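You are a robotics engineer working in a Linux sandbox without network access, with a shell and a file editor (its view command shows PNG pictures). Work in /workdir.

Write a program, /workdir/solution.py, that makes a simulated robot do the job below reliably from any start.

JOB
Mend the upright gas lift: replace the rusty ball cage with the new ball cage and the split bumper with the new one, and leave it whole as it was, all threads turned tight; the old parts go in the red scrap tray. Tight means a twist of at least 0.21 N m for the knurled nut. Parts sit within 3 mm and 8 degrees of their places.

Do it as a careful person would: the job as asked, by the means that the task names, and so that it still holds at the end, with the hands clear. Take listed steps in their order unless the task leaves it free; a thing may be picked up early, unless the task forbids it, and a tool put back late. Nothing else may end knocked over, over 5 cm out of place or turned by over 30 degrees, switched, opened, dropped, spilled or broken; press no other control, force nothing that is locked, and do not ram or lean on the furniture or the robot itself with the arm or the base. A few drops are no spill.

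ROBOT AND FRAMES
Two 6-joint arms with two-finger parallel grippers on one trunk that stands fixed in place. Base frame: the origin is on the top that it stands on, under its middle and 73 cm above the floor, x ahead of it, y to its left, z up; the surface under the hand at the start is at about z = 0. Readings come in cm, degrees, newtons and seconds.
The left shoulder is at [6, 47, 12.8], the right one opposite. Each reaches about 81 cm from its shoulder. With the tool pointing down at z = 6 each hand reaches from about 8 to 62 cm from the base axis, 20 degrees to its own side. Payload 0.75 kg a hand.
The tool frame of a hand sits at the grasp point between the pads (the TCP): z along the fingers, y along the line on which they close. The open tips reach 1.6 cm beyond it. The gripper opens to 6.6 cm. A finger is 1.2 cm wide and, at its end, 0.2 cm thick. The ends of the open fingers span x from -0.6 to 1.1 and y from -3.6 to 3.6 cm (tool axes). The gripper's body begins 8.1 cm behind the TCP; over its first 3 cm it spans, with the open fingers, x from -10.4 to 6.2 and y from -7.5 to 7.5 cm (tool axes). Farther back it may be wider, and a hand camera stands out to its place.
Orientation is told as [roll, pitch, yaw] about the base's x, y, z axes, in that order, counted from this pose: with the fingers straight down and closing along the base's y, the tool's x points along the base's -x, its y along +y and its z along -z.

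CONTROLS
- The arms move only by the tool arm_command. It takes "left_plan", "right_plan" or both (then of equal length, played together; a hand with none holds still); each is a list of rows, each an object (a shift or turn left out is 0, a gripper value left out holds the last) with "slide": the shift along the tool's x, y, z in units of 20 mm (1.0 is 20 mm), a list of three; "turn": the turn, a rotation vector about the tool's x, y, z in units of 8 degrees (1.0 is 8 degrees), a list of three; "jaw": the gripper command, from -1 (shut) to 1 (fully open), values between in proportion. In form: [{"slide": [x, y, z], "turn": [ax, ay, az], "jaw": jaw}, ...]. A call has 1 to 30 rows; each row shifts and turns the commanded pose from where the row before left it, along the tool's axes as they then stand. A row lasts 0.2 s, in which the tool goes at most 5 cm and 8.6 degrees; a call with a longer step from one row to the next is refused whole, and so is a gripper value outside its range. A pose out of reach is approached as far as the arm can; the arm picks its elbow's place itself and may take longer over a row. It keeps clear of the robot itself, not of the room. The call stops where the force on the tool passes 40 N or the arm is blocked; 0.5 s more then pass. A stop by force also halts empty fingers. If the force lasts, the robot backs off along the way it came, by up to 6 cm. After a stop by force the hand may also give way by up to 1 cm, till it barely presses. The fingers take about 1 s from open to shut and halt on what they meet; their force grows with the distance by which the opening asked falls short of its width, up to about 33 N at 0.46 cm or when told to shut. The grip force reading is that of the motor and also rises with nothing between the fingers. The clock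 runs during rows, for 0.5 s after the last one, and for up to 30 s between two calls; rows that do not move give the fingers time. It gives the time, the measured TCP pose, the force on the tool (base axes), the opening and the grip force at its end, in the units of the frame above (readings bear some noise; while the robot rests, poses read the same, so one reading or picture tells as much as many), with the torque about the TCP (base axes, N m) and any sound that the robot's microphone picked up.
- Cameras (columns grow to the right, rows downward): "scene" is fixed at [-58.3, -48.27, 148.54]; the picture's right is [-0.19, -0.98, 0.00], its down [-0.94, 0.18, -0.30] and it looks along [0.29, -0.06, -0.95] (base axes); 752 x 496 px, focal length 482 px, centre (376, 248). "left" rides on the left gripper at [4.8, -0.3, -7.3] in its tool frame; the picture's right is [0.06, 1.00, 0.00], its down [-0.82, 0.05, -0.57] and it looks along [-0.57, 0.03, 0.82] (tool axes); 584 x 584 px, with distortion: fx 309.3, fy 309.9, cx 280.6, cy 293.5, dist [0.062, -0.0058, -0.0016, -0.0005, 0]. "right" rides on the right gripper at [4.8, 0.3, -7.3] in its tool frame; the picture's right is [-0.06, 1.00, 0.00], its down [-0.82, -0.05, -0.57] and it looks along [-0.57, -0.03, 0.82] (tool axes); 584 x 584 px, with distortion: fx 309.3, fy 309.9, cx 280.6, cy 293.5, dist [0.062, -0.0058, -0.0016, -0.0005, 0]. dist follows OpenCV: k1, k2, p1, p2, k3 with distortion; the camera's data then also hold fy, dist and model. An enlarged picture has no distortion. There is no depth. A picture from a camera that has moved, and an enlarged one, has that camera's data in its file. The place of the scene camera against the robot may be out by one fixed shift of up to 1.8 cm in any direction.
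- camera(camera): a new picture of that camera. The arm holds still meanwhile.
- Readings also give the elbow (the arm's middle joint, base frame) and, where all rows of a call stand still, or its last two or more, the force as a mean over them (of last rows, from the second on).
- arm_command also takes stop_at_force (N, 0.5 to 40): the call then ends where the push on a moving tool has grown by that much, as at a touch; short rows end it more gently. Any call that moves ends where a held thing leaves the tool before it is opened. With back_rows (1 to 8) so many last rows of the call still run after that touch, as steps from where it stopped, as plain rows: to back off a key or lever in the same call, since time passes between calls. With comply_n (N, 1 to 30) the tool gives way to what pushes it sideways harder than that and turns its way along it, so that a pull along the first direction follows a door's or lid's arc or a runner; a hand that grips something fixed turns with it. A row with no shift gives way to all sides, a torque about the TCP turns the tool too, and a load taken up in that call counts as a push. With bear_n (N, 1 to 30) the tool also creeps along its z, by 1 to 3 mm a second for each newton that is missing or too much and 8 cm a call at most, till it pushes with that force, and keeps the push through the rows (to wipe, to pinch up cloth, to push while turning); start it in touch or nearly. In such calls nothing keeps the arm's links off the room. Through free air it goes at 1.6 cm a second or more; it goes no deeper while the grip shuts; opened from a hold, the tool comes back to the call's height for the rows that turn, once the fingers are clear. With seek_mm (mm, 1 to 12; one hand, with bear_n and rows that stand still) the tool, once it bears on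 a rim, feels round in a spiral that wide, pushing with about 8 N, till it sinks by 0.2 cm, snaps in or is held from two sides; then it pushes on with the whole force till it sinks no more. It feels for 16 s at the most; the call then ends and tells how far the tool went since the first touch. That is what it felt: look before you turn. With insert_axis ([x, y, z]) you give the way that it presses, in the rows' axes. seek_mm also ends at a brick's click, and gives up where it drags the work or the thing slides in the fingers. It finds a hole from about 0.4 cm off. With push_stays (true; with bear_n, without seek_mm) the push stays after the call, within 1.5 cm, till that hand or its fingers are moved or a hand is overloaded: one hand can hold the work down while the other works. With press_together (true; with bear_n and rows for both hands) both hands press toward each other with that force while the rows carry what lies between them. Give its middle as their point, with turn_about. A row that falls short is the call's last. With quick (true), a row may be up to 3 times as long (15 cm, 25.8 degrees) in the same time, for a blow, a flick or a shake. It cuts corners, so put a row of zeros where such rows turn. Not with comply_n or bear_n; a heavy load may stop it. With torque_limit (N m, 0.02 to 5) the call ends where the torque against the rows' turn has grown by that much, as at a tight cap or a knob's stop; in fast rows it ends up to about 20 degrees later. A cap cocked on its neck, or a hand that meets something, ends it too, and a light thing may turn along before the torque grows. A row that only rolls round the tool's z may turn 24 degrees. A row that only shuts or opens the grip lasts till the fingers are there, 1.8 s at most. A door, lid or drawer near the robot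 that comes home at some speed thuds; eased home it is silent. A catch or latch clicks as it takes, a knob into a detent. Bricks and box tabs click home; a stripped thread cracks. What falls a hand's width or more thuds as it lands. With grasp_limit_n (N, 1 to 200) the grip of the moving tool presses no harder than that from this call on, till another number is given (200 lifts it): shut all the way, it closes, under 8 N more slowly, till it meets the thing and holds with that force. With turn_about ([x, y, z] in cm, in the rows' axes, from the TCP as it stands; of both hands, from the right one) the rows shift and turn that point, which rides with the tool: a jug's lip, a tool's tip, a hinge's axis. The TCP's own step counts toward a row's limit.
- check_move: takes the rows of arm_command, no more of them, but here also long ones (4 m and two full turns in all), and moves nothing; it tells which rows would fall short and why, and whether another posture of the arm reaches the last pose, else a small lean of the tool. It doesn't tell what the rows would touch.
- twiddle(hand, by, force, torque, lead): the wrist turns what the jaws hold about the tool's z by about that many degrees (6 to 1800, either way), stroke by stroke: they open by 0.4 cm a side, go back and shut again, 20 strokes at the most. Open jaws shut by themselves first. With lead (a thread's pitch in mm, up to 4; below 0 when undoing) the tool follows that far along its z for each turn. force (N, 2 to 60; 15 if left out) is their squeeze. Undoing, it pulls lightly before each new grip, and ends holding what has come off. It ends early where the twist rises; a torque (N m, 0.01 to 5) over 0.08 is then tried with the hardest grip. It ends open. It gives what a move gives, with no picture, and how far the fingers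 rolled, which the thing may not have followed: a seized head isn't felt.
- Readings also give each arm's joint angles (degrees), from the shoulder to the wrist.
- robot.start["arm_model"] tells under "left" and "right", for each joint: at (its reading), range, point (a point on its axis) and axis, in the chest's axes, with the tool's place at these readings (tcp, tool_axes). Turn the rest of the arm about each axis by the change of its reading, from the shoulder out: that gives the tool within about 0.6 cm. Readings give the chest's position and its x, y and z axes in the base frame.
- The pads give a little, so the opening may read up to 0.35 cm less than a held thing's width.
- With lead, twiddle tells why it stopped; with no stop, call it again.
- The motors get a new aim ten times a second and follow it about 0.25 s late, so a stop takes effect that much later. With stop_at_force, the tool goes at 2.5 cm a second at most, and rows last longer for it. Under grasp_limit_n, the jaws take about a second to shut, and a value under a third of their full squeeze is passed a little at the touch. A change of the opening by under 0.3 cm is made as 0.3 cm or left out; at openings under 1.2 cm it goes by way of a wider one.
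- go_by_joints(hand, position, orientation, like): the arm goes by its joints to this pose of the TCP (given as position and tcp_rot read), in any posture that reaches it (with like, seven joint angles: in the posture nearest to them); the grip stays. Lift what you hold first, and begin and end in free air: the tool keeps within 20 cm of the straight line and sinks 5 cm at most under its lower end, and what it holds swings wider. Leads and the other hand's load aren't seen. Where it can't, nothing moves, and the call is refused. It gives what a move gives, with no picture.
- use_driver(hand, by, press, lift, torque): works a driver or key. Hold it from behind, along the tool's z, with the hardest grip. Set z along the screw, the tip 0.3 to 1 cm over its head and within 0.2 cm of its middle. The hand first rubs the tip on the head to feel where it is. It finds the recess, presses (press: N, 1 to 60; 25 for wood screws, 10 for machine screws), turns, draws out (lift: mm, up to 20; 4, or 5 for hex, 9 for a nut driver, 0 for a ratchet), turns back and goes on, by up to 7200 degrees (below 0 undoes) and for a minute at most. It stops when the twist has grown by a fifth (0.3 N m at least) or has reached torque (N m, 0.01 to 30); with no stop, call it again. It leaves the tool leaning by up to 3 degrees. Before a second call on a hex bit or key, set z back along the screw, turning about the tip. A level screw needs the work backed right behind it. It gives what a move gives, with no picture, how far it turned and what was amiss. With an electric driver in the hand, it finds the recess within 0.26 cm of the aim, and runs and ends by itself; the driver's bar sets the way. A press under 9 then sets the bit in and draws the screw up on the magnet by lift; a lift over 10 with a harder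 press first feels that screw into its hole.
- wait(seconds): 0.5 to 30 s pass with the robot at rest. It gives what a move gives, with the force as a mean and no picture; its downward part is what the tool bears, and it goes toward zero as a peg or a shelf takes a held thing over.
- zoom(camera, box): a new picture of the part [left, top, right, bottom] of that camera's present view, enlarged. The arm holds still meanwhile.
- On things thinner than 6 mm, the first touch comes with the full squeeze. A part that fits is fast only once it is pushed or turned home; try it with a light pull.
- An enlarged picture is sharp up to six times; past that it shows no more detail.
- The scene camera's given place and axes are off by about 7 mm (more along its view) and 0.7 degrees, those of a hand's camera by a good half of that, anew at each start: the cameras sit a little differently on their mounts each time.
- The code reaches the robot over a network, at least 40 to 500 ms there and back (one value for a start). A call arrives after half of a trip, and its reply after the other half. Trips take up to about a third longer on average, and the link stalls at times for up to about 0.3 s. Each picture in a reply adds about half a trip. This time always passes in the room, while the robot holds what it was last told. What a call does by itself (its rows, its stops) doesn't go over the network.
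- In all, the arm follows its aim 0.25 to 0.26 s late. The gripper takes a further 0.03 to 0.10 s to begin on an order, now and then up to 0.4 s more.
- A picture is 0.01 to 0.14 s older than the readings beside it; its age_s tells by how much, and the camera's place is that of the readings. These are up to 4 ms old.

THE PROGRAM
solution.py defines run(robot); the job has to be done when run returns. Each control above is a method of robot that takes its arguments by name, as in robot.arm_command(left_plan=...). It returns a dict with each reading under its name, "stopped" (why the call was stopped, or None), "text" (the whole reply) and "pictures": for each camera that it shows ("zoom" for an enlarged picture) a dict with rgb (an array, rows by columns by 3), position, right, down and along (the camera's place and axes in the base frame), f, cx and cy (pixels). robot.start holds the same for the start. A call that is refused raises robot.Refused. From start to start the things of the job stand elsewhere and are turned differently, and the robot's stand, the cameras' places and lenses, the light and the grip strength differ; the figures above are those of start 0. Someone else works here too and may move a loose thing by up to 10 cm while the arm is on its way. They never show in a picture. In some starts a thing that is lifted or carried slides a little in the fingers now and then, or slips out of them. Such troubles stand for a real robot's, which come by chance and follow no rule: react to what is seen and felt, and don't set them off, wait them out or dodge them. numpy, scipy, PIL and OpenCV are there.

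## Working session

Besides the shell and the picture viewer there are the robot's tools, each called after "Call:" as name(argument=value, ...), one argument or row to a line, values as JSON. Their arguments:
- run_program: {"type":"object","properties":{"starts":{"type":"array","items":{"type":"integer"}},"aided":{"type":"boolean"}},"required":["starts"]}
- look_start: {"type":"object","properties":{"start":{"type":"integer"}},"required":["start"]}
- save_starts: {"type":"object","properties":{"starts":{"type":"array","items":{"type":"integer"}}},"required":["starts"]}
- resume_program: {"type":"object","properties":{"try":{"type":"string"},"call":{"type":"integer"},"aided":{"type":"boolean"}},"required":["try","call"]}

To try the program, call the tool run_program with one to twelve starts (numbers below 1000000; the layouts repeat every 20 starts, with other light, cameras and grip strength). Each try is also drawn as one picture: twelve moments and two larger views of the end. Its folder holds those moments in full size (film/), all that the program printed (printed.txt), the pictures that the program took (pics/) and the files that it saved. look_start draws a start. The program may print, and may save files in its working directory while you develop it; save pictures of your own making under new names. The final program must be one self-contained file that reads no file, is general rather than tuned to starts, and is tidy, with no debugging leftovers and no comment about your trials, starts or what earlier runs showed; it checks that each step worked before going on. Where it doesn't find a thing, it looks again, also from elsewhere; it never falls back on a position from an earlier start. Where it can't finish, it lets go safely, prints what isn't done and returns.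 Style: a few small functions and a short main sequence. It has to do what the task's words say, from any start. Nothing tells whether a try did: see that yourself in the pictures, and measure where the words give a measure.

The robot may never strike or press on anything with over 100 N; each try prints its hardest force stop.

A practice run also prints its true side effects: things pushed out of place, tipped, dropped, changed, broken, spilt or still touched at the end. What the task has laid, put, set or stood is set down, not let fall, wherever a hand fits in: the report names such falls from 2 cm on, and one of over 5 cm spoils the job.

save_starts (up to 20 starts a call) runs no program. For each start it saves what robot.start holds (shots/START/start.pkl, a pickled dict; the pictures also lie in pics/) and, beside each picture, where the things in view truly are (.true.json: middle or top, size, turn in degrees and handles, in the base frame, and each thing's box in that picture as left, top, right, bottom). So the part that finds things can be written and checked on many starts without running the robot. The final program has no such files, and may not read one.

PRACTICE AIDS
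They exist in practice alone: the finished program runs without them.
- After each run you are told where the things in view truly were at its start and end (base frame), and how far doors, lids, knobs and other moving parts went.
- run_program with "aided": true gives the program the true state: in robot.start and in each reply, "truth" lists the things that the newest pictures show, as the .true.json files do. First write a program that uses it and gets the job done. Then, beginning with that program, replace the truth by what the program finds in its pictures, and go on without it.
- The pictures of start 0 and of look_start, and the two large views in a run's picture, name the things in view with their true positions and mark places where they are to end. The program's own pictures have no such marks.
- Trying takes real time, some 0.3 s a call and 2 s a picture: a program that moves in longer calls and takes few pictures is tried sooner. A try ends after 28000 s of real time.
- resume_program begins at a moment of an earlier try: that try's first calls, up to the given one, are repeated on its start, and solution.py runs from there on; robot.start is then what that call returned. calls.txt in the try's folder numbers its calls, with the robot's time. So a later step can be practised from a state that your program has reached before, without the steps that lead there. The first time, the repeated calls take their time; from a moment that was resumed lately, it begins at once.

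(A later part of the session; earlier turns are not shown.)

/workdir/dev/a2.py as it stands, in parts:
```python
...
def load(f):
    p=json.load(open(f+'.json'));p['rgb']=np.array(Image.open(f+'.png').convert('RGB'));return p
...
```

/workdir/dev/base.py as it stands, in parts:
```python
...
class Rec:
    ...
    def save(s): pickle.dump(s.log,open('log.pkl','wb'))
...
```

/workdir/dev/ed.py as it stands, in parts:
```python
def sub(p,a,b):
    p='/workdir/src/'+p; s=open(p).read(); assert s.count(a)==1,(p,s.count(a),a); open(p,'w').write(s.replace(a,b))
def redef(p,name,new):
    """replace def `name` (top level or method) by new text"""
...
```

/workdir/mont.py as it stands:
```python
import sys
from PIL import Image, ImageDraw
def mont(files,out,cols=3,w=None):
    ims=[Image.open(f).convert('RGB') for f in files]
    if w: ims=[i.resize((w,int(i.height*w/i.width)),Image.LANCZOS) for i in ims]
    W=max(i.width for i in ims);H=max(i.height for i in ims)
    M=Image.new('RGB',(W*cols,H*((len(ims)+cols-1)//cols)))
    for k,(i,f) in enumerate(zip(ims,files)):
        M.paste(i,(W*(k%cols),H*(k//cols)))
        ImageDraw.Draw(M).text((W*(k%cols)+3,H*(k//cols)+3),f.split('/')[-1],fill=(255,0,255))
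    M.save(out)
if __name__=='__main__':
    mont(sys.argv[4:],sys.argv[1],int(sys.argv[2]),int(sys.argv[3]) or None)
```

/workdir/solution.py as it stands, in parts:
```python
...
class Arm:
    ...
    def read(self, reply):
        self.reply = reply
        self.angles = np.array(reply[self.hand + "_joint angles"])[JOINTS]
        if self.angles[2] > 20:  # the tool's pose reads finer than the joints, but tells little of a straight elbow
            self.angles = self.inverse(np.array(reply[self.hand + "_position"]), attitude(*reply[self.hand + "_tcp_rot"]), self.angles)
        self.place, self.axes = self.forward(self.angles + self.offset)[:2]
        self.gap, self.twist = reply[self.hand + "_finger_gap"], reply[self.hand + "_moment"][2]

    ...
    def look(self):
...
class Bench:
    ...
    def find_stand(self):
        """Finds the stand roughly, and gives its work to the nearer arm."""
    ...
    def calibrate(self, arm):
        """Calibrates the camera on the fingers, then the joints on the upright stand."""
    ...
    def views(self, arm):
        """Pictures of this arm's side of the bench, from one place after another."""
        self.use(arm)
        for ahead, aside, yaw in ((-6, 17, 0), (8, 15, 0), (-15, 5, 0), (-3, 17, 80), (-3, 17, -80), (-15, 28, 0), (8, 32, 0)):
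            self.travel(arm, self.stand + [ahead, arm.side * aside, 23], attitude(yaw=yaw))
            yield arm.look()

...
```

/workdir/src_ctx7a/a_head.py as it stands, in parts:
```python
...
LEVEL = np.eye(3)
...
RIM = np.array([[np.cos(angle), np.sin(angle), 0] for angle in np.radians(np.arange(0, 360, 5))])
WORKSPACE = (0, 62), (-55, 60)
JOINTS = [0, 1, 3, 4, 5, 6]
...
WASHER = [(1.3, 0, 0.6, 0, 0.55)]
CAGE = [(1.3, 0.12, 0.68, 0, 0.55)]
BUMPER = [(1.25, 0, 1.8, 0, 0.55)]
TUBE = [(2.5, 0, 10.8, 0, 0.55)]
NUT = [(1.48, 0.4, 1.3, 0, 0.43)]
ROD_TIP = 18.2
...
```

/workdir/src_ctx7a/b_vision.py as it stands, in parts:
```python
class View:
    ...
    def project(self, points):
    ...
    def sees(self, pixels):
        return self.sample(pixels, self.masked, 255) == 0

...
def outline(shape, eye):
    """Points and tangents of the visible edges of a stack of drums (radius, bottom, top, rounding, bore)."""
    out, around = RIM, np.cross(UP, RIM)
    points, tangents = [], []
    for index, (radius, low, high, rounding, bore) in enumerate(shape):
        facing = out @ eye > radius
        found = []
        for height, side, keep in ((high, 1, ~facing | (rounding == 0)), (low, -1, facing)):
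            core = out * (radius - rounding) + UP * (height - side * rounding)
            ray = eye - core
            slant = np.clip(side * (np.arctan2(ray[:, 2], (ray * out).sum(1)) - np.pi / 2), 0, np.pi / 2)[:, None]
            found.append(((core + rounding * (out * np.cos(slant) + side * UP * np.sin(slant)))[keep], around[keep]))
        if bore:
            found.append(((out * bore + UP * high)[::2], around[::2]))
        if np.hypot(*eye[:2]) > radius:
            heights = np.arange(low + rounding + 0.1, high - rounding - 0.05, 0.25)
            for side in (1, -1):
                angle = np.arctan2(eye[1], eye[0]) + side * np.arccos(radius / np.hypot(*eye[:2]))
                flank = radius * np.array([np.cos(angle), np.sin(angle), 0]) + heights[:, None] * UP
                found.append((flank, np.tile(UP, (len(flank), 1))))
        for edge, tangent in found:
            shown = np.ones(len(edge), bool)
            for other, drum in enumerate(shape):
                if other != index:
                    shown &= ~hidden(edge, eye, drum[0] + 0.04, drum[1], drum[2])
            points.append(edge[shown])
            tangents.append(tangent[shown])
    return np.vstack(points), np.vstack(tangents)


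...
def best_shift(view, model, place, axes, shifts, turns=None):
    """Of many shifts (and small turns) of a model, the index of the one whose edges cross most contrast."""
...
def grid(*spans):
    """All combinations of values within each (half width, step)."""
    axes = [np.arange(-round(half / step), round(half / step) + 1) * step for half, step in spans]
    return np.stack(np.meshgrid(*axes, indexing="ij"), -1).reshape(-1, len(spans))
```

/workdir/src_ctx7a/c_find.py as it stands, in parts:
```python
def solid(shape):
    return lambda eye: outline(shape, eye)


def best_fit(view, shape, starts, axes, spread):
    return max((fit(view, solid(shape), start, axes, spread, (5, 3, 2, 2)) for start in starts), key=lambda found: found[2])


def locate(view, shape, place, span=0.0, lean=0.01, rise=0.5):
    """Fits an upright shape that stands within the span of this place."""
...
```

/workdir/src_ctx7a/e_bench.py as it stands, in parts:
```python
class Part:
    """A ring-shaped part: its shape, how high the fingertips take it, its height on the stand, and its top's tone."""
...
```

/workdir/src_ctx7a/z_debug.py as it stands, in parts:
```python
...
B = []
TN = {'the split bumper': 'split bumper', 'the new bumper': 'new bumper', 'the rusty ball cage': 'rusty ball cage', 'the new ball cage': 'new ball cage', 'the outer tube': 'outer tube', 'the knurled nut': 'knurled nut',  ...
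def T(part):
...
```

Call:
run_program(
  starts=[6000,6001,6002,6003,6004,6005,6006,6007,6008,6009,6010,6011],
  aided=true,
)

```text
start 6000: the program ran to its end; ended at 1394 s after 795 calls; force stops 0; side effects: none; picture: runs/039_start6000/film.png
truly, at the start (base frame, cm): new bumper middle [26.5, -11.0, 2.9], turned -90.0 degrees; new ball cage middle [26.5, -4.0, 2.4], turned -90.0 degrees; outer tube middle [30.5, 9.0, 12.6], turned -90.0 degrees; knurled nut middle [30.5, 9.0, 18.6], turned -90.0 degrees; red scrap tray top [38.5, -10.0, 1.6], turned -90.0 degrees; piston stand middle [30.5, 9.0, 10.3], turned -90.0 degrees; red scrap tray middle [38.5, -10.0, 2.7], turned -90.0 degrees; repair kit board middle [33.5, 9.0, 1.4], turned -90.0 degrees; gas lift leaflet middle [61.3, 7.7, 13.3], turned -88.0 degrees
truly, at the end (base frame, cm): outer tube middle [30.2, 9.2, 12.6], turned -91.0 degrees; knurled nut middle [30.2, 9.3, 18.6], turned -58.0 degrees; rusty ball cage middle [37.9, -7.9, 2.0], turned 81.0 degrees; split bumper middle [37.8, -12.0, 2.5], turned 67.0 degrees; red scrap tray top [38.4, -9.9, 1.6], turned -90.0 degrees; piston stand middle [30.2, 9.3, 10.3], turned -92.0 degrees; red scrap tray middle [38.4, -9.9, 2.7], turned -90.0 degrees; repair kit board middle [33.5, 9.1, 1.4], turned -90.0 degrees

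start 6001: the program ran to its end; ended at 584 s after 339 calls; force stops 0; side effects: none; picture: runs/039_start6001/film.png
truly, at the start (base frame, cm): new bumper middle [26.5, -6.0, 2.9], turned -90.0 degrees; new ball cage middle [26.5, 1.0, 2.4], turned -90.0 degrees; outer tube middle [30.5, 14.0, 12.6], turned -90.0 degrees; knurled nut middle [30.5, 14.0, 18.6], turned -90.0 degrees; red scrap tray top [38.5, -5.0, 1.6], turned -90.0 degrees; piston stand middle [30.5, 14.0, 10.3], turned -90.0 degrees; red scrap tray middle [38.5, -5.0, 2.7], turned -90.0 degrees; repair kit board middle [33.5, 14.0, 1.4], turned -90.0 degrees; gas lift leaflet middle [62.0, 13.5, 13.3], turned -89.0 degrees
truly, at the end (base frame, cm): new bumper middle [26.5, -6.0, 2.9], turned -90.0 degrees; new ball cage middle [26.5, 1.0, 2.4], turned -90.0 degrees; outer tube middle [30.5, 14.0, 12.6], turned -90.0 degrees; knurled nut middle [32.1, 33.3, 2.6], turned -88.0 degrees; piston stand middle [30.5, 14.0, 10.3], turned -90.0 degrees; repair kit board middle [33.5, 14.0, 1.4], turned -90.0 degrees; red scrap tray middle [38.5, -5.0, 2.7], turned -90.0 degrees
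Stopped, as the knurled nut cannot be found. Not done: take off the knurled nut, take off the outer tube, take off the upper washer, take off the rusty ball cage, scrap the rusty ball cage, take off the lower washer, take off the split bumper, scrap the split bumper, put on the new bumper, put on the lower washer, put on the new ball cage, put on the upper washer, put on the outer tube, screw on the knurled nut, scrap the rusty ball cage, scrap the split bumper

start 6002: the program ran to its end; ended at 1360 s after 1034 calls; force stops 0; side effects: none; picture: runs/039_start6002/film.png
truly, at the start (base frame, cm): new bumper middle [26.5, -6.0, 2.9], turned -90.0 degrees; new ball cage middle [26.5, 1.0, 2.4], turned -90.0 degrees; outer tube middle [30.5, 14.0, 12.6], turned -90.0 degrees; knurled nut middle [30.5, 14.0, 18.6], turned -90.0 degrees; red scrap tray top [35.8, -4.1, 1.6], turned -99.0 degrees; piston stand middle [30.5, 14.0, 10.3], turned -90.0 degrees; red scrap tray middle [35.8, -4.1, 2.7], turned -99.0 degrees; repair kit board middle [33.5, 14.0, 1.4], turned -90.0 degrees; gas lift leaflet middle [60.7, 15.9, 13.3], turned -90.0 degrees
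truly, at the end (base frame, cm): outer tube middle [30.6, 14.1, 12.6], turned -88.0 degrees; knurled nut middle [30.6, 14.1, 18.6], turned -30.0 degrees; rusty ball cage middle [35.8, -1.7, 2.0], turned -97.0 degrees; split bumper middle [35.1, -5.7, 2.5], turned -32.0 degrees; red scrap tray top [35.8, -4.1, 1.6], turned -99.0 degrees; piston stand middle [30.6, 14.1, 10.3], turned -88.0 degrees; repair kit board middle [33.5, 14.0, 1.4], turned -90.0 degrees; red scrap tray middle [35.8, -4.1, 2.7], turned -99.0 degrees

start 6003: the program ran to its end; ended at 1033 s after 679 calls; force stops 0; side effects: none; picture: runs/039_start6003/film.png
truly, at the start (base frame, cm): new bumper middle [26.5, -6.0, 2.9], turned -90.0 degrees; new ball cage middle [26.5, 1.0, 2.4], turned -90.0 degrees; outer tube middle [30.5, 14.0, 12.6], turned -90.0 degrees; knurled nut middle [30.5, 14.0, 18.6], turned -90.0 degrees; red scrap tray top [38.5, -5.0, 1.6], turned -90.0 degrees; piston stand middle [30.5, 14.0, 10.3], turned -90.0 degrees; red scrap tray middle [38.5, -5.0, 2.7], turned -90.0 degrees; repair kit board middle [33.5, 14.0, 1.4], turned -90.0 degrees; gas lift leaflet middle [60.2, 15.8, 13.3], turned -92.0 degrees
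truly, at the end (base frame, cm): outer tube middle [30.4, 14.3, 12.6], turned -92.0 degrees; knurled nut middle [30.3, 14.3, 18.6], turned -66.0 degrees; rusty ball cage middle [37.5, -2.5, 2.0], turned -89.0 degrees; split bumper middle [37.9, -6.5, 2.5], turned 1.0 degrees; red scrap tray top [38.4, -4.9, 1.6], turned -90.0 degrees; piston stand middle [30.3, 14.3, 10.3], turned -90.0 degrees; repair kit board middle [33.5, 14.1, 1.4], turned -90.0 degrees; red scrap tray middle [38.4, -4.9, 2.7], turned -90.0 degrees

start 6004: the program ran to its end; ended at 1002 s after 736 calls; force stops 0; side effects: none; picture: runs/039_start6004/film.png
truly, at the start (base frame, cm): new bumper middle [26.5, -6.0, 2.9], turned -90.0 degrees; new ball cage middle [26.5, 1.0, 2.4], turned -90.0 degrees; outer tube middle [30.5, 14.0, 12.6], turned -90.0 degrees; knurled nut middle [30.5, 14.0, 18.6], turned -90.0 degrees; red scrap tray top [38.5, -5.0, 1.6], turned -90.0 degrees; piston stand middle [30.5, 14.0, 10.3], turned -90.0 degrees; red scrap tray middle [38.5, -5.0, 2.7], turned -90.0 degrees; repair kit board middle [33.5, 14.0, 1.4], turned -90.0 degrees; gas lift leaflet middle [60.8, 12.8, 13.3], turned -89.0 degrees
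truly, at the end (base frame, cm): outer tube middle [30.2, 14.3, 12.6], turned -93.0 degrees; knurled nut middle [30.2, 14.2, 18.6], turned -64.0 degrees; rusty ball cage middle [38.0, -2.2, 2.0], turned -88.0 degrees; split bumper middle [37.9, -6.8, 2.5], turned -88.0 degrees; red scrap tray top [38.6, -4.3, 1.6], turned -90.0 degrees; piston stand middle [30.2, 14.2, 10.3], turned -92.0 degrees; repair kit board middle [33.5, 14.1, 1.4], turned -90.0 degrees; red scrap tray middle [38.6, -4.3, 2.7], turned -90.0 degrees

start 6005: the program ran to its end; ended at 977 s after 704 calls; force stops 0; side effects: none; picture: runs/039_start6005/film.png
truly, at the start (base frame, cm): new bumper middle [26.5, -6.0, 2.9], turned -90.0 degrees; new ball cage middle [26.5, 1.0, 2.4], turned -90.0 degrees; outer tube middle [30.5, 14.0, 12.6], turned -90.0 degrees; knurled nut middle [30.5, 14.0, 18.6], turned -90.0 degrees; red scrap tray top [38.5, -5.0, 1.6], turned -90.0 degrees; piston stand middle [30.5, 14.0, 10.3], turned -90.0 degrees; red scrap tray middle [38.5, -5.0, 2.7], turned -90.0 degrees; repair kit board middle [33.5, 14.0, 1.4], turned -90.0 degrees; gas lift leaflet middle [60.9, 14.9, 13.3], turned -91.0 degrees
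truly, at the end (base frame, cm): outer tube middle [30.4, 14.2, 12.6], turned -90.0 degrees; knurled nut middle [30.3, 14.2, 18.6], turned -31.0 degrees; rusty ball cage middle [38.0, -2.6, 2.0], turned -89.0 degrees; split bumper middle [37.9, -7.0, 2.5], turned -88.0 degrees; red scrap tray top [38.4, -4.5, 1.6], turned -90.0 degrees; piston stand middle [30.3, 14.2, 10.3], turned -91.0 degrees; repair kit board middle [33.5, 14.1, 1.4], turned -90.0 degrees; red scrap tray middle [38.4, -4.5, 2.7], turned -90.0 degrees

start 6006: the program ran to its end; ended at 1126 s after 708 calls; force stops 0; side effects: none; picture: runs/039_start6006/film.png
truly, at the start (base frame, cm): new bumper middle [26.5, -6.0, 2.9], turned -90.0 degrees; new ball cage middle [26.5, 1.0, 2.4], turned -90.0 degrees; outer tube middle [30.5, 14.0, 12.6], turned -90.0 degrees; knurled nut middle [30.5, 14.0, 18.6], turned -90.0 degrees; red scrap tray top [38.5, -5.0, 1.6], turned -90.0 degrees; red scrap tray middle [38.5, -5.0, 2.7], turned -90.0 degrees; piston stand middle [30.5, 14.0, 10.3], turned -90.0 degrees; repair kit board middle [33.5, 14.0, 1.4], turned -90.0 degrees; gas lift leaflet middle [61.0, 9.1, 13.3], turned -88.0 degrees
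truly, at the end (base frame, cm): outer tube middle [30.4, 14.3, 12.6], turned -92.0 degrees; knurled nut middle [30.4, 14.2, 18.6], turned -46.0 degrees; rusty ball cage middle [37.7, -2.6, 2.0], turned -90.0 degrees; split bumper middle [37.6, -6.7, 2.5], turned -88.0 degrees; red scrap tray top [38.5, -5.0, 1.6], turned -90.0 degrees; piston stand middle [30.4, 14.2, 10.3], turned -91.0 degrees; repair kit board middle [33.5, 14.0, 1.4], turned -90.0 degrees; red scrap tray middle [38.5, -5.0, 2.7], turned -90.0 degrees

start 6007: the program ran to its end; ended at 1031 s after 766 calls; force stops 0; side effects: none; picture: runs/039_start6007/film.png
truly, at the start (base frame, cm): new bumper middle [26.5, -6.0, 2.9], turned -90.0 degrees; new ball cage middle [26.5, 1.0, 2.4], turned -90.0 degrees; outer tube middle [30.5, 14.0, 12.6], turned -90.0 degrees; knurled nut middle [30.5, 14.0, 18.6], turned -90.0 degrees; red scrap tray top [38.5, -5.0, 1.6], turned -90.0 degrees; red scrap tray middle [38.5, -5.0, 2.7], turned -90.0 degrees; piston stand middle [30.5, 14.0, 10.3], turned -90.0 degrees; repair kit board middle [33.5, 14.0, 1.4], turned -90.0 degrees; gas lift leaflet middle [61.9, 14.9, 13.3], turned -90.0 degrees
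truly, at the end (base frame, cm): outer tube middle [30.3, 14.1, 12.6], turned -90.0 degrees; knurled nut middle [30.2, 14.2, 18.6], turned -34.0 degrees; rusty ball cage middle [37.7, -2.8, 2.0], turned -88.0 degrees; split bumper middle [37.8, -6.9, 2.5], turned -87.0 degrees; red scrap tray top [38.5, -4.9, 1.6], turned -90.0 degrees; piston stand middle [30.2, 14.2, 10.3], turned -92.0 degrees; repair kit board middle [33.5, 14.1, 1.4], turned -90.0 degrees; red scrap tray middle [38.5, -4.9, 2.7], turned -90.0 degrees

start 6008: the program ran to its end; ended at 1267 s after 738 calls; force stops 0; side effects: none; picture: runs/039_start6008/film.png
truly, at the start (base frame, cm): new bumper middle [26.5, -6.0, 2.9], turned -90.0 degrees; new ball cage middle [26.5, 1.0, 2.4], turned -90.0 degrees; outer tube middle [30.5, 14.0, 12.6], turned -90.0 degrees; knurled nut middle [30.5, 14.0, 18.6], turned -90.0 degrees; red scrap tray top [38.5, -5.0, 1.6], turned -90.0 degrees; red scrap tray middle [38.5, -5.0, 2.7], turned -90.0 degrees; piston stand middle [30.5, 14.0, 10.3], turned -90.0 degrees; repair kit board middle [33.5, 14.0, 1.4], turned -90.0 degrees; gas lift leaflet middle [60.4, 13.0, 13.3], turned -88.0 degrees
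truly, at the end (base frame, cm): outer tube middle [30.5, 14.2, 12.6], turned -91.0 degrees; knurled nut middle [30.4, 14.3, 18.6], turned -33.0 degrees; rusty ball cage middle [38.1, -2.8, 2.0], turned -89.0 degrees; split bumper middle [38.0, -6.9, 2.5], turned -88.0 degrees; red scrap tray top [38.5, -5.0, 1.6], turned -90.0 degrees; piston stand middle [30.4, 14.3, 10.3], turned -89.0 degrees; repair kit board middle [33.5, 14.0, 1.4], turned -90.0 degrees; red scrap tray middle [38.5, -5.0, 2.7], turned -90.0 degrees

start 6009: the program ran to its end; ended at 1436 s after 814 calls; force stops 0; side effects: none; picture: runs/039_start6009/film.png
truly, at the start (base frame, cm): new bumper middle [26.5, -6.0, 2.9], turned -90.0 degrees; new ball cage middle [26.5, 1.0, 2.4], turned -90.0 degrees; outer tube middle [30.5, 14.0, 12.6], turned -90.0 degrees; knurled nut middle [30.5, 14.0, 18.6], turned -90.0 degrees; red scrap tray top [38.5, -5.0, 1.6], turned -90.0 degrees; red scrap tray middle [38.5, -5.0, 2.7], turned -90.0 degrees; piston stand middle [30.5, 14.0, 10.3], turned -90.0 degrees; repair kit board middle [33.5, 14.0, 1.4], turned -90.0 degrees; gas lift leaflet middle [60.7, 12.7, 13.3], turned -90.0 degrees
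truly, at the end (base frame, cm): outer tube middle [30.4, 14.2, 12.6], turned -91.0 degrees; knurled nut middle [30.4, 14.2, 18.6], turned -35.0 degrees; rusty ball cage middle [37.6, -2.6, 2.0], turned -90.0 degrees; split bumper middle [37.5, -6.8, 2.5], turned -111.0 degrees; red scrap tray top [38.4, -5.0, 1.6], turned -90.0 degrees; piston stand middle [30.4, 14.2, 10.3], turned -90.0 degrees; repair kit board middle [33.5, 14.0, 1.4], turned -90.0 degrees; red scrap tray middle [38.4, -5.0, 2.7], turned -90.0 degrees

start 6010: the program ran to its end; ended at 1097 s after 759 calls; force stops 0; side effects: none; picture: runs/039_start6010/film.png
truly, at the start (base frame, cm): new bumper middle [26.5, -11.0, 2.9], turned -90.0 degrees; new ball cage middle [26.5, -4.0, 2.4], turned -90.0 degrees; outer tube middle [30.5, 9.0, 12.6], turned -90.0 degrees; knurled nut middle [30.5, 9.0, 18.6], turned -90.0 degrees; red scrap tray top [38.5, -10.0, 1.6], turned -90.0 degrees; piston stand middle [30.5, 9.0, 10.3], turned -90.0 degrees; red scrap tray middle [38.5, -10.0, 2.7], turned -90.0 degrees; repair kit board middle [33.5, 9.0, 1.4], turned -90.0 degrees; gas lift leaflet middle [60.7, 0.5, 13.3], turned -89.0 degrees
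truly, at the end (base frame, cm): outer tube middle [30.1, 9.2, 12.6], turned -94.0 degrees; knurled nut middle [30.1, 9.2, 18.6], turned -53.0 degrees; rusty ball cage middle [38.0, -7.9, 2.0], turned -91.0 degrees; split bumper middle [37.9, -11.9, 2.5], turned -114.0 degrees; red scrap tray top [38.5, -9.9, 1.6], turned -90.0 degrees; piston stand middle [30.1, 9.2, 10.3], turned -94.0 degrees; red scrap tray middle [38.5, -9.9, 2.7], turned -90.0 degrees; repair kit board middle [33.5, 9.1, 1.4], turned -90.0 degrees

start 6011: the program ran to its end; ended at 1105 s after 821 calls; force stops 0; side effects: none; picture: runs/039_start6011/film.png
truly, at the start (base frame, cm): new bumper middle [26.5, -11.0, 2.9], turned -90.0 degrees; new ball cage middle [26.5, -4.0, 2.4], turned -90.0 degrees; outer tube middle [30.5, 9.0, 12.6], turned -90.0 degrees; knurled nut middle [30.5, 9.0, 18.6], turned -90.0 degrees; red scrap tray top [38.5, -10.0, 1.6], turned -90.0 degrees; piston stand middle [30.5, 9.0, 10.3], turned -90.0 degrees; red scrap tray middle [38.5, -10.0, 2.7], turned -90.0 degrees; repair kit board middle [33.5, 9.0, 1.4], turned -90.0 degrees; gas lift leaflet middle [61.0, 2.6, 13.3], turned -90.0 degrees
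truly, at the end (base frame, cm): outer tube middle [30.0, 9.3, 12.6], turned -95.0 degrees; knurled nut middle [29.9, 9.3, 18.6], turned -56.0 degrees; rusty ball cage middle [37.9, -7.8, 2.0], turned 66.0 degrees; split bumper middle [37.9, -11.9, 2.5], turned -88.0 degrees; red scrap tray top [38.5, -9.9, 1.6], turned -90.0 degrees; piston stand middle [29.9, 9.3, 10.3], turned -95.0 degrees; repair kit board middle [33.5, 9.1, 1.4], turned -90.0 degrees; red scrap tray middle [38.5, -9.9, 2.7], turned -90.0 degrees
```

```bash
cd /workdir && cp -r src src_ctx7b; cat > dev/sum.sh <<'E'
#!/bin/bash
n=${1:-$(ls runs | tail -1 | cut -c1-3)}
for d in runs/${n}_*; do echo "== $d $(grep -E '^END' $d/out.txt)"; grep -E "FAULT|SETBACK|STOPPED|GAVE|Error" $d/out.txt | grep -v "torque grew" | awk '!(/held thing left/ && substr($1,2)+0<140)' | cut -c1-140; done
E
chmod +x dev/sum.sh; dev/sum.sh
```

```text
== runs/039_start6000 END t1373 0
SETBACK #304 the split bumper is not where it was
== runs/039_start6001 END t546 16
  #144 arm_command STOPPED stopped in row 7 (left hand): the held thing left the tool; the commanded pose is now the measured one
SETBACK #184 the knurled nut cannot be found
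SETBACK #220 the knurled nut cannot be found
SETBACK #260 the knurled nut cannot be found
SETBACK #296 the knurled nut cannot be found
SETBACK #336 the knurled nut cannot be found
GAVE UP Traceback (most recent call last):
== runs/039_start6002 END t1342 0
SETBACK #293 the split bumper is not where it was
SETBACK #571 the lower washer sticks on the rod
SETBACK #775 the outer tube sticks on the rod
== runs/039_start6003 END t1014 0
== runs/039_start6004 END t984 0
== runs/039_start6005 END t959 0
== runs/039_start6006 END t1107 0
== runs/039_start6007 END t1014 0
SETBACK #366 the lower washer is not where it was
== runs/039_start6008 END t1247 0
== runs/039_start6009 END t1415 0
== runs/039_start6010 END t1079 0
  #141 arm_command STOPPED stopped in row 8 (left hand): the held thing left the tool; the commanded pose is now the measured one
== runs/039_start6011 END t1087 0
```

```bash
cd /workdir && grep -B8 -A22 "#144" runs/039_start6001/out.txt | cut -c1-170; python3 - <<'E'
import pickle
log=pickle.load(open('runs/039_start6001/log.pkl','rb'))
k=0
for i,(n,kw,o) in enumerate(log):
    if n=='camera': k+=1
    if 138<i<186: print(i,n,k if n=='camera' else '',o['left_position'],[(t['centre'],t['yaw'],t['tilt']) for t in o.get('truth',[]) if t['name']=='knurled nut'])
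E
```

```text
   nut [-0. -0.02 0.66] 0.96
grip nut, rise 0.66 firm 0 #134 t194 l [30.91 13.85 20.66] [ -0.1 0.2 141.9] gap 2.71 F [0.1, 0.1, -0.9] Mz -0.01
      truth [([30.5, 14.0, 19.3], 116.0, 0)] stand [([30.5, 14.0, 10.3], -90.0, 0)]
      nut in tool [ 0.02 -0.02 2. ] 0.95
   turned 165 #136 t200 l [30.97 13.85 20.74] [ -0.3 0.1 110.2] gap 2.71 F [3.8, -4.7, 3.7] Mz -0.13
      nut in tool [ 0. -0.01 2. ] 0.92
   nut [0.04 0.02 0.74] 0.91
   held the knurled nut [ 0.01 -0.01 1.98] lean [-0.1 -0.08] 0.91 1 0
  #144 arm_command STOPPED stopped in row 7 (left hand): the held thing left the tool; the commanded pose is now the measured one
  #144 arm_command {'heard': 'thud'}
SETBACK #144 stopped in row 7 (left hand): the held thing left the tool; the commanded pose is now the measured one
   stand [30.92 13.81 1.17] 0.88
   nut [ 0.22 0.02 -0.62] 0.29
STEP take_off the knurled nut
   spotted? the knurled nut [26.82 33.46 -2.04] 0.73 tone [-0.35 -0.09 -0.03] dist 34
SETBACK #184 the knurled nut cannot be found
STEP take_off the knurled nut
   spotted? the knurled nut [27.04 32.38 -1.78] 0.71 tone [-0.33 -0.08 -0.04] dist 33
SETBACK #220 the knurled nut cannot be found
   stand [30.93 13.83 1.16] 0.86
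   nut [-0.11 0. 0.04] 0.34
STEP take_off the knurled nut
   spotted? the knurled nut [58.66 3.08 1.11] 0.70 tone [-0.33 -0.08 -0.21] dist 57
SETBACK #260 the knurled nut cannot be found
STEP take_off the knurled nut
   spotted? the knurled nut [58.46 3.06 1.19] 0.73 tone [-0.38 -0.08 -0.22] dist 57
SETBACK #296 the knurled nut cannot be found
   stand [30.94 13.85 1.15] 0.88
   nut [ 0.06 -0. -0.32] 0.29
STEP take_off the knurled nut
   spotted? the knurled nut [26.79 33.52 -2.19] 0.71 tone [-0.3 -0.08 -0.04] dist 34
   spotted? the knurled nut [58.61 3.03 1.14] 0.72 tone [-0.43 -0.08 -0.24] dist 57
SETBACK #336 the knurled nut cannot be found
139 arm_command  [30.83, 14.37, 20.74] [([30.5, 14.0, 19.4], 86.0, 1)]
140 arm_command  [30.9, 14.25, 22.35] [([30.6, 13.9, 21.0], 85.0, 1)]
141 arm_command  [30.91, 14.24, 22.34] [([30.6, 13.9, 21.0], 85.0, 1)]Traceback (most recent call last):
  File "<stdin>", line 6, in <module>
KeyError: 'left_position'
```

```bash
cd /workdir && python3 - <<'E'
import pickle
log=pickle.load(open('runs/039_start6001/log.pkl','rb'))
k=0
for i,(n,kw,o) in enumerate(log):
    if n=='camera': k+=1
    if 141<i<162: print(i,n,k if n=='camera' else '',o.get('left_position'),[(t['centre'],t['yaw'],t['tilt']) for t in o.get('truth',[]) if t['name']=='knurled nut'])
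E
ls runs/039_start6001/pics | grep png | sed -n '38,50p'
```

```text
142 camera 48 None [([30.6, 13.9, 21.0], 85.0, 1)]
143 arm_command  [30.93, 14.2, 22.34] [([30.6, 13.9, 20.9], -40.0, 1)]
144 arm_command  [32.69, 26.49, 22.76] [([32.1, 33.3, 2.6], -88.0, 90)]
145 arm_command  [32.73, 26.53, 22.76] [([32.1, 33.3, 2.6], -88.0, 90)]
146 arm_command  [32.83, 26.47, 24.73] [([32.1, 33.3, 2.6], -88.0, 90)]
147 arm_command  [31.27, 14.32, 24.69] [([32.1, 33.3, 2.6], -88.0, 90)]
148 arm_command  [31.16, 14.3, 22.39] [([32.1, 33.3, 2.6], -88.0, 90)]
149 camera 49 None [([32.1, 33.3, 2.6], -88.0, 90)]
150 arm_command  [31.1, 14.3, 24.22] [([32.1, 33.3, 2.6], -88.0, 90)]
151 arm_command  [24.62, 31.33, 24.24] [([32.1, 33.3, 2.6], -88.0, 90)]
152 camera 50 None [([32.1, 33.3, 2.6], -88.0, 90)]
153 arm_command  [38.64, 29.15, 23.95] [([32.1, 33.3, 2.6], -88.0, 90)]
154 camera 51 None [([32.1, 33.3, 2.6], -88.0, 90)]
155 arm_command  [16.02, 19.24, 23.91] [([32.1, 33.3, 2.6], -88.0, 90)]
156 camera 52 None [([32.1, 33.3, 2.6], -88.0, 90)]
157 arm_command  [27.58, 31.3, 24.1] [([32.1, 33.3, 2.6], -88.0, 90)]
158 camera 53 None [([32.1, 33.3, 2.6], -88.0, 90)]
159 arm_command  [27.62, 31.37, 24.16] [([32.1, 33.3, 2.6], -88.0, 90)]
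160 arm_command  [27.73, 31.31, 24.11] [([32.1, 33.3, 2.6], -88.0, 90)]
161 camera 54 None [([32.1, 33.3, 2.6], -88.0, 90)]
114_left.png
117_left.png
123_left.png
126_left.png
127_left.png
130_left.png
143_left.png
145_left.png
146_left.png
153_left.png
161_left.png
164_left.png
165_left.png
```

```bash
cd /workdir && ls runs/039_start6001/pics | grep png | sed -n '50,62p'; cd runs/039_start6001/pics; python3 /workdir/mont.py /tmp/m.png 3 584 $(ls | grep png | grep -v ^000 | sed -n '49,54p')
```

```text
165_left.png
169_left.png
177_left.png
180_left.png
183_left.png
185_left.png
187_left.png
191_left.png
193_left.png
195_left.png
201_right.png
203_right.png
205_right.png
```

View /tmp/m.png

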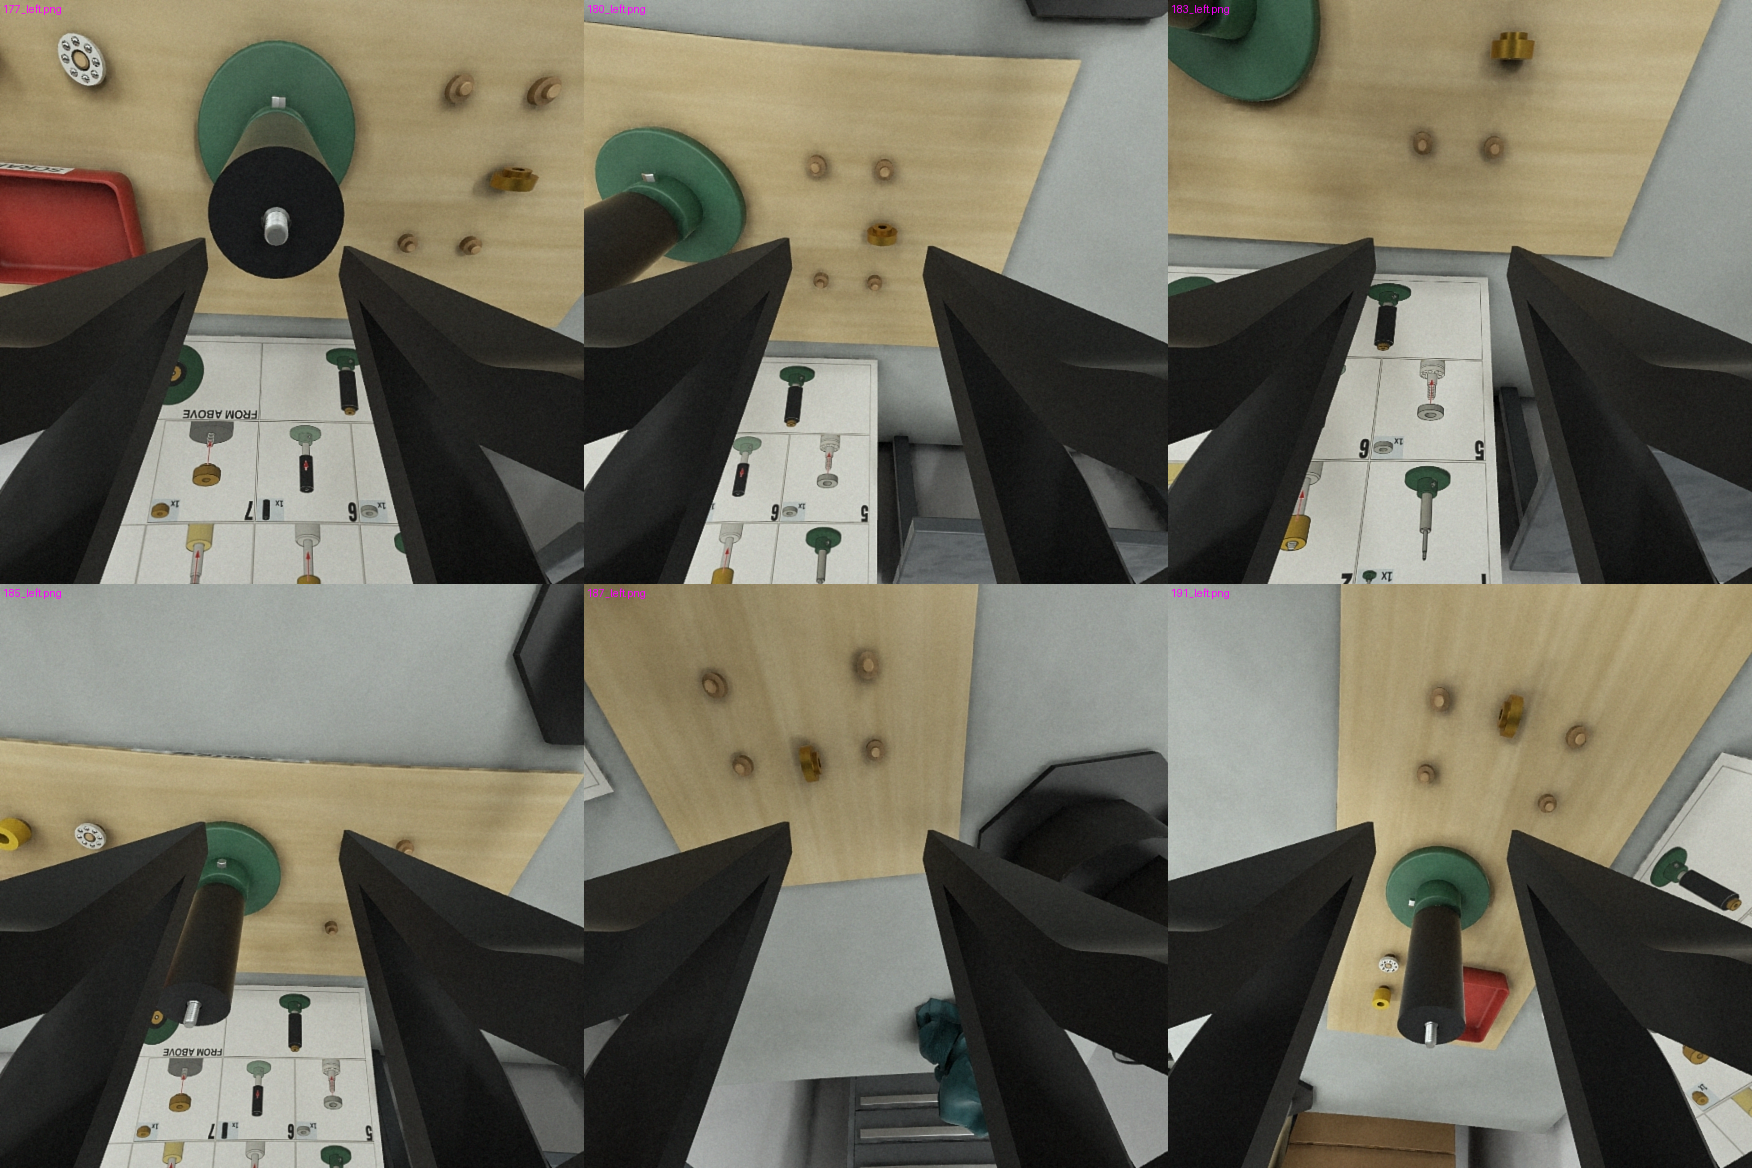

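```bash
cd /workdir && cat > dev/vw.py <<'E'
"""Rebuilds the calibrated views of a debug run: views_of(run) -> G, bench, [(call, view, truth, arm state)]"""
import sys,os,pickle,glob,json,numpy as np
from PIL import Image
def load():
    os.makedirs('/tmp/replay',exist_ok=True); os.chdir('/tmp/replay')
    G={'__name__':'sol'}; exec(open('/workdir/solution.py').read(),G); G['DRAW'][0]=False
    return G
def views_of(run,G):
    run='/workdir/runs/'+run; cache='/tmp/replay/'+os.path.basename(run)+'.pkl'
    def pic(f):
        p=json.load(open(f[:-4]+'.json')); p['rgb']=np.array(Image.open(f).convert('RGB')); return p
    if not os.path.exists(cache):
        log=pickle.load(open(run+'/log.pkl','rb'))
        pics=sorted((f for f in glob.glob(run+'/pics/*.png') if not os.path.basename(f).startswith('000')),key=lambda f:int(os.path.basename(f).split('_')[0]))
        at={};k=0
        for i,(n,kw,o) in enumerate(log):
            if n=='camera':
                while not pics[k].endswith(kw['camera']+'.png'): k+=1
                at[i]=pics[k];k+=1
        class Fake:
            Refused=type('Refused',(Exception,),{}); start=log[0][2]; n=0
            def __getattr__(s,name):
                def f(**kw):
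                    s.n+=1; assert log[s.n][0]==name,(s.n,name)
                    o=dict(log[s.n][2])
                    if name=='camera': o['pictures']={kw['camera']:pic(at[s.n])}
                    return o
                return f
        class Done(BaseException): pass
        got=[]
        def ready(bench):
            bench.find_stand()
            bench.calibrate(bench.fitter); next(bench.views(bench.fitter)); bench.calibrate(bench.helper); got.append(bench); raise Done()
        keep=G['get_ready']; G['get_ready']=ready; fake=Fake()
        try: G['run'](fake)
        except Done: pass
        G['get_ready']=keep
        bench=got[0]; arms={a.hand:a for a in (bench.fitter,bench.helper)}; out=[]; truth={}
        for i in range(fake.n+1,len(log)):
            n,kw,o=log[i]
            now={}
            for t in o.get('truth',[]):
                if 'centre' in t: now.setdefault(t['name'],[]).append((t['centre'],t['yaw'],t['tilt']))
            truth={**truth,**now}
            if n=='arm_command': arms['left' if 'left_plan' in kw else 'right'].read(o)
            if n=='camera':
                fake.n=i-1; a=arms[kw['camera']]; v=a.look()
                out.append((i,at[i],v.eye,v.axes,v.board,np.packbits(v.masked>0),truth,(a.place,a.axes,a.gap)))
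        pickle.dump((bench.stand,out),open(cache,'wb'))
    stand,out=pickle.load(open(cache,'rb'))
    def view(row):
        v=G['View'](pic(row[1]),*row[2:5]); v.masked=(np.unpackbits(row[5]).reshape(v.masked.shape)*255).astype(np.uint8); return v
    return stand,out,view
E
python3 - <<'E'
import pickle,glob
for d in sorted(glob.glob('runs/02[4-9]_*')+glob.glob('runs/03*')):
    try: log=pickle.load(open(d+'/log.pkl','rb'))
    except Exception: continue
    seen={}
    for i,(n,kw,o) in enumerate(log):
        for t in o.get('truth',[]):
            if 'centre' in t and t['tilt']>12 and t['centre'][2]<7 and any(w in t['name'] for w in('nut','tube','cage','washer','bumper')):
                s=seen.setdefault(t['name'],[i,i,t['centre'],t['tilt']]); s[1]=i
    if seen: print(d,seen)
E
sed -n 1,5p start0/pics/000_scene.json | head -c 300
```

```text
{"position": [-58.3, -48.27, 148.54], "right": [-0.1879, -0.9822, 0.0], "down": [-0.9372, 0.1793, -0.2991], "along": [0.2938, -0.0562, -0.9542], "f": 482.2, "cx": 376.0, "cy": 248.0, "age_s": 0.022}Traceback (most recent call last):
  File "<stdin>", line 8, in <module>
KeyError: 'tilt'
```

View /workdir/shots/5022/pics/000_scene.png

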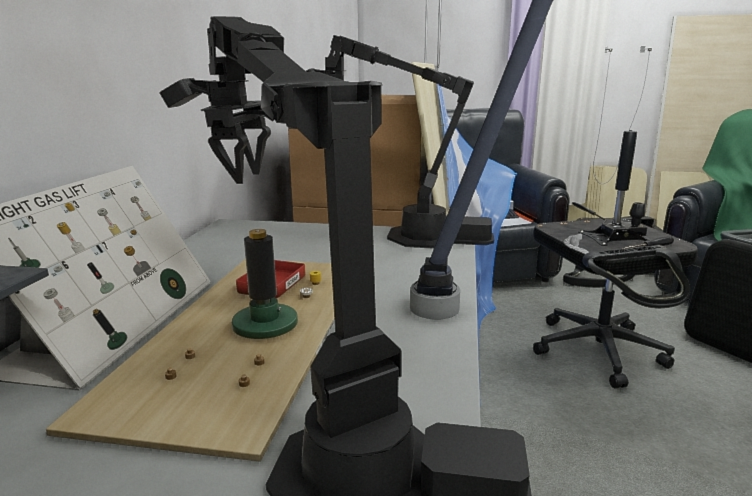

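```bash
cd /workdir && python3 - <<'E'
import pickle,glob
for d in sorted(glob.glob('runs/02[4-9]_*')+glob.glob('runs/03*')):
    try: log=pickle.load(open(d+'/log.pkl','rb'))
    except Exception: continue
    seen={}
    for i,(n,kw,o) in enumerate(log):
        for t in o.get('truth',[]):
            if 'centre' in t and t.get('tilt',0)>12 and t['centre'][2]<7 and any(w in t['name'] for w in('nut','tube','cage','washer','bumper')):
                s=seen.setdefault(t['name'],[i,i,t['centre'],t['tilt']]); s[1]=i
    if seen: print(d,seen)
E
cat > /tmp/e.py <<'E'
exec(open('/workdir/dev/ed.py').read())
sub('a_head.py','TUBE = [(2.5, 0, 10.8, 0, 0.55)]','TUBE = [(2.5, 0, 10.8, 0, 0.55), (1.65, 0, 0, 0, 0)]')
sub('a_head.py','NUT = [(1.48, 0.4, 1.3, 0, 0.43)]','NUT = [(1.48, 0.4, 1.3, 0, 0.43), (0.9, 0, 0.4, 0, 0)]')
sub('a_head.py','WORKSPACE = (0, 62), (-55, 60)','WORKSPACE = (0, 62), (-55, 75)')
sub('b_vision.py','''        for height, side, keep in ((high, 1, ~facing | (rounding == 0)), (low, -1, facing)):
''','''        for height, side in ((high, 1), (low, -1)):
            keep = ~facing | (rounding == 0) if side * (eye[2] - height) > 0 else facing
''')
sub('b_vision.py','        if bore:\n','        if bore and eye[2] > high:\n')
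redef('c_find.py','locate','''def locate(view, shape, place, span=0.0, lean=0.01, rise=0.5, axes=LEVEL):
    """Fits a shape that lies about along these axes, within the span of this place."""
    starts = [place]
    if span:
        shifts = grid((span, span / 15), (span, span / 15), (0, 1))
        starts.append(place + shifts[best_shift(view, solid(shape), place, axes, shifts)])
    return best_fit(view, shape, starts, axes, [lean, lean, 0.01, 1, 1, rise])
''')
E
python3 /tmp/e.py; ./build.sh
```

```text
runs/029_start204 {'new bumper': [314, 516, [27.2, -7.8, 2.4], 90]}
runs/029_start205 {'knurled nut': [629, 703, [35.2, 30.0, 1.9], 180]}
runs/029_start208 {'rusty ball cage': [215, 417, [37.3, -0.2, 2.9], 99]}
runs/029_start209 {'knurled nut': [117, 752, [35.8, 19.6, 1.9], 180]}
runs/029_start211 {'outer tube': [540, 833, [13.7, 35.5, 4.5], 73]}
runs/031_start222 {'outer tube': [156, 351, [26.7, 50.7, 3.0], 98]}
runs/031_start232 {'rusty ball cage': [241, 443, [37.8, -0.5, 2.8], 94]}
runs/039_start6001 {'knurled nut': [144, 339, [32.1, 33.3, 2.6], 90]}
1325 solution.py
```

```bash
cd /workdir && nproc && cat > dev/f1.py <<'E'
exec(open('/workdir/dev/vw.py').read())
G=load(); globals().update({k:v for k,v in G.items() if not k.startswith('__')})
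CASES=[('029_start204','new bumper',314),('029_start205','knurled nut',629),('029_start208','rusty ball cage',215),('029_start209','knurled nut',117),
('029_start211','outer tube',540),('031_start222','outer tube',156),('031_start232','rusty ball cage',241),('039_start6001','knurled nut',144)]
PARTS={'new bumper':Part("the new bumper", BUMPER, 0.7, 12.5, [-0.12, -0.03, -0.72]),'rusty ball cage':Part("the rusty ball cage", CAGE, 0.3, 14.9, [-0.6, -0.32, 0], worn=True),
'outer tube':Part("the outer tube", TUBE, 7.4, 6.0, [-1.3, 0.11, 0.27]),'knurled nut':Part("the knurled nut", NUT, 0.28, 16.8, [-1.15, -0.17, -0.76]),
'split bumper':Part("the split bumper", BUMPER, 0.7, 12.5, [-0.25, 0.09, 0.23], worn=True),'bearing washer':Part("the lower washer", WASHER, 0.28, 14.3, [-0.3, 0.11, 0.24]),
'new ball cage':Part("the new ball cage", CAGE, 0.2, 14.9, [0.28, 0.1, 0.24])}
if __name__=='__main__':
    crops=[]
    for run_,name,first in CASES:
        stand,rows,view=views_of(run_,G)
        row=[]
        for r in rows:
            if r[0]>first and len(row)<8:
                v=view(r); c=np.array(r[6][name][0][0]); u=v.project(c)
                if v.sees(u[None,None])[0,0] and (c-v.eye)@v.axes[:,2]>5:
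                    h=int(310*(8 if 'tube' in name else 3)/np.linalg.norm(c-v.eye))
                    im=Image.fromarray(v.rgb).crop((int(u[0])-h,int(u[1])-h,int(u[0])+h,int(u[1])+h)).resize((150,150),Image.BICUBIC)
                    a=np.array(im); cv2.putText(a,str(r[0]),(2,12),0,0.4,(255,0,255)); row.append(a)
        crops.append(np.hstack(row+[np.zeros((150,150,3),np.uint8)]*(8-len(row))))
    Image.fromarray(np.vstack(crops)).save('/tmp/m.png')
E
time python3 dev/f1.py
```

```text
2Traceback (most recent call last):
  File "/workdir/dev/f1.py", line 12, in <module>
    stand,rows,view=views_of(run_,G)
                    ~~~~~~~~^^^^^^^^
  File "<string>", line 43, in views_of
KeyError: 'yaw'

real	0m7.475s
user	0m6.797s
sys	0m0.609s
```

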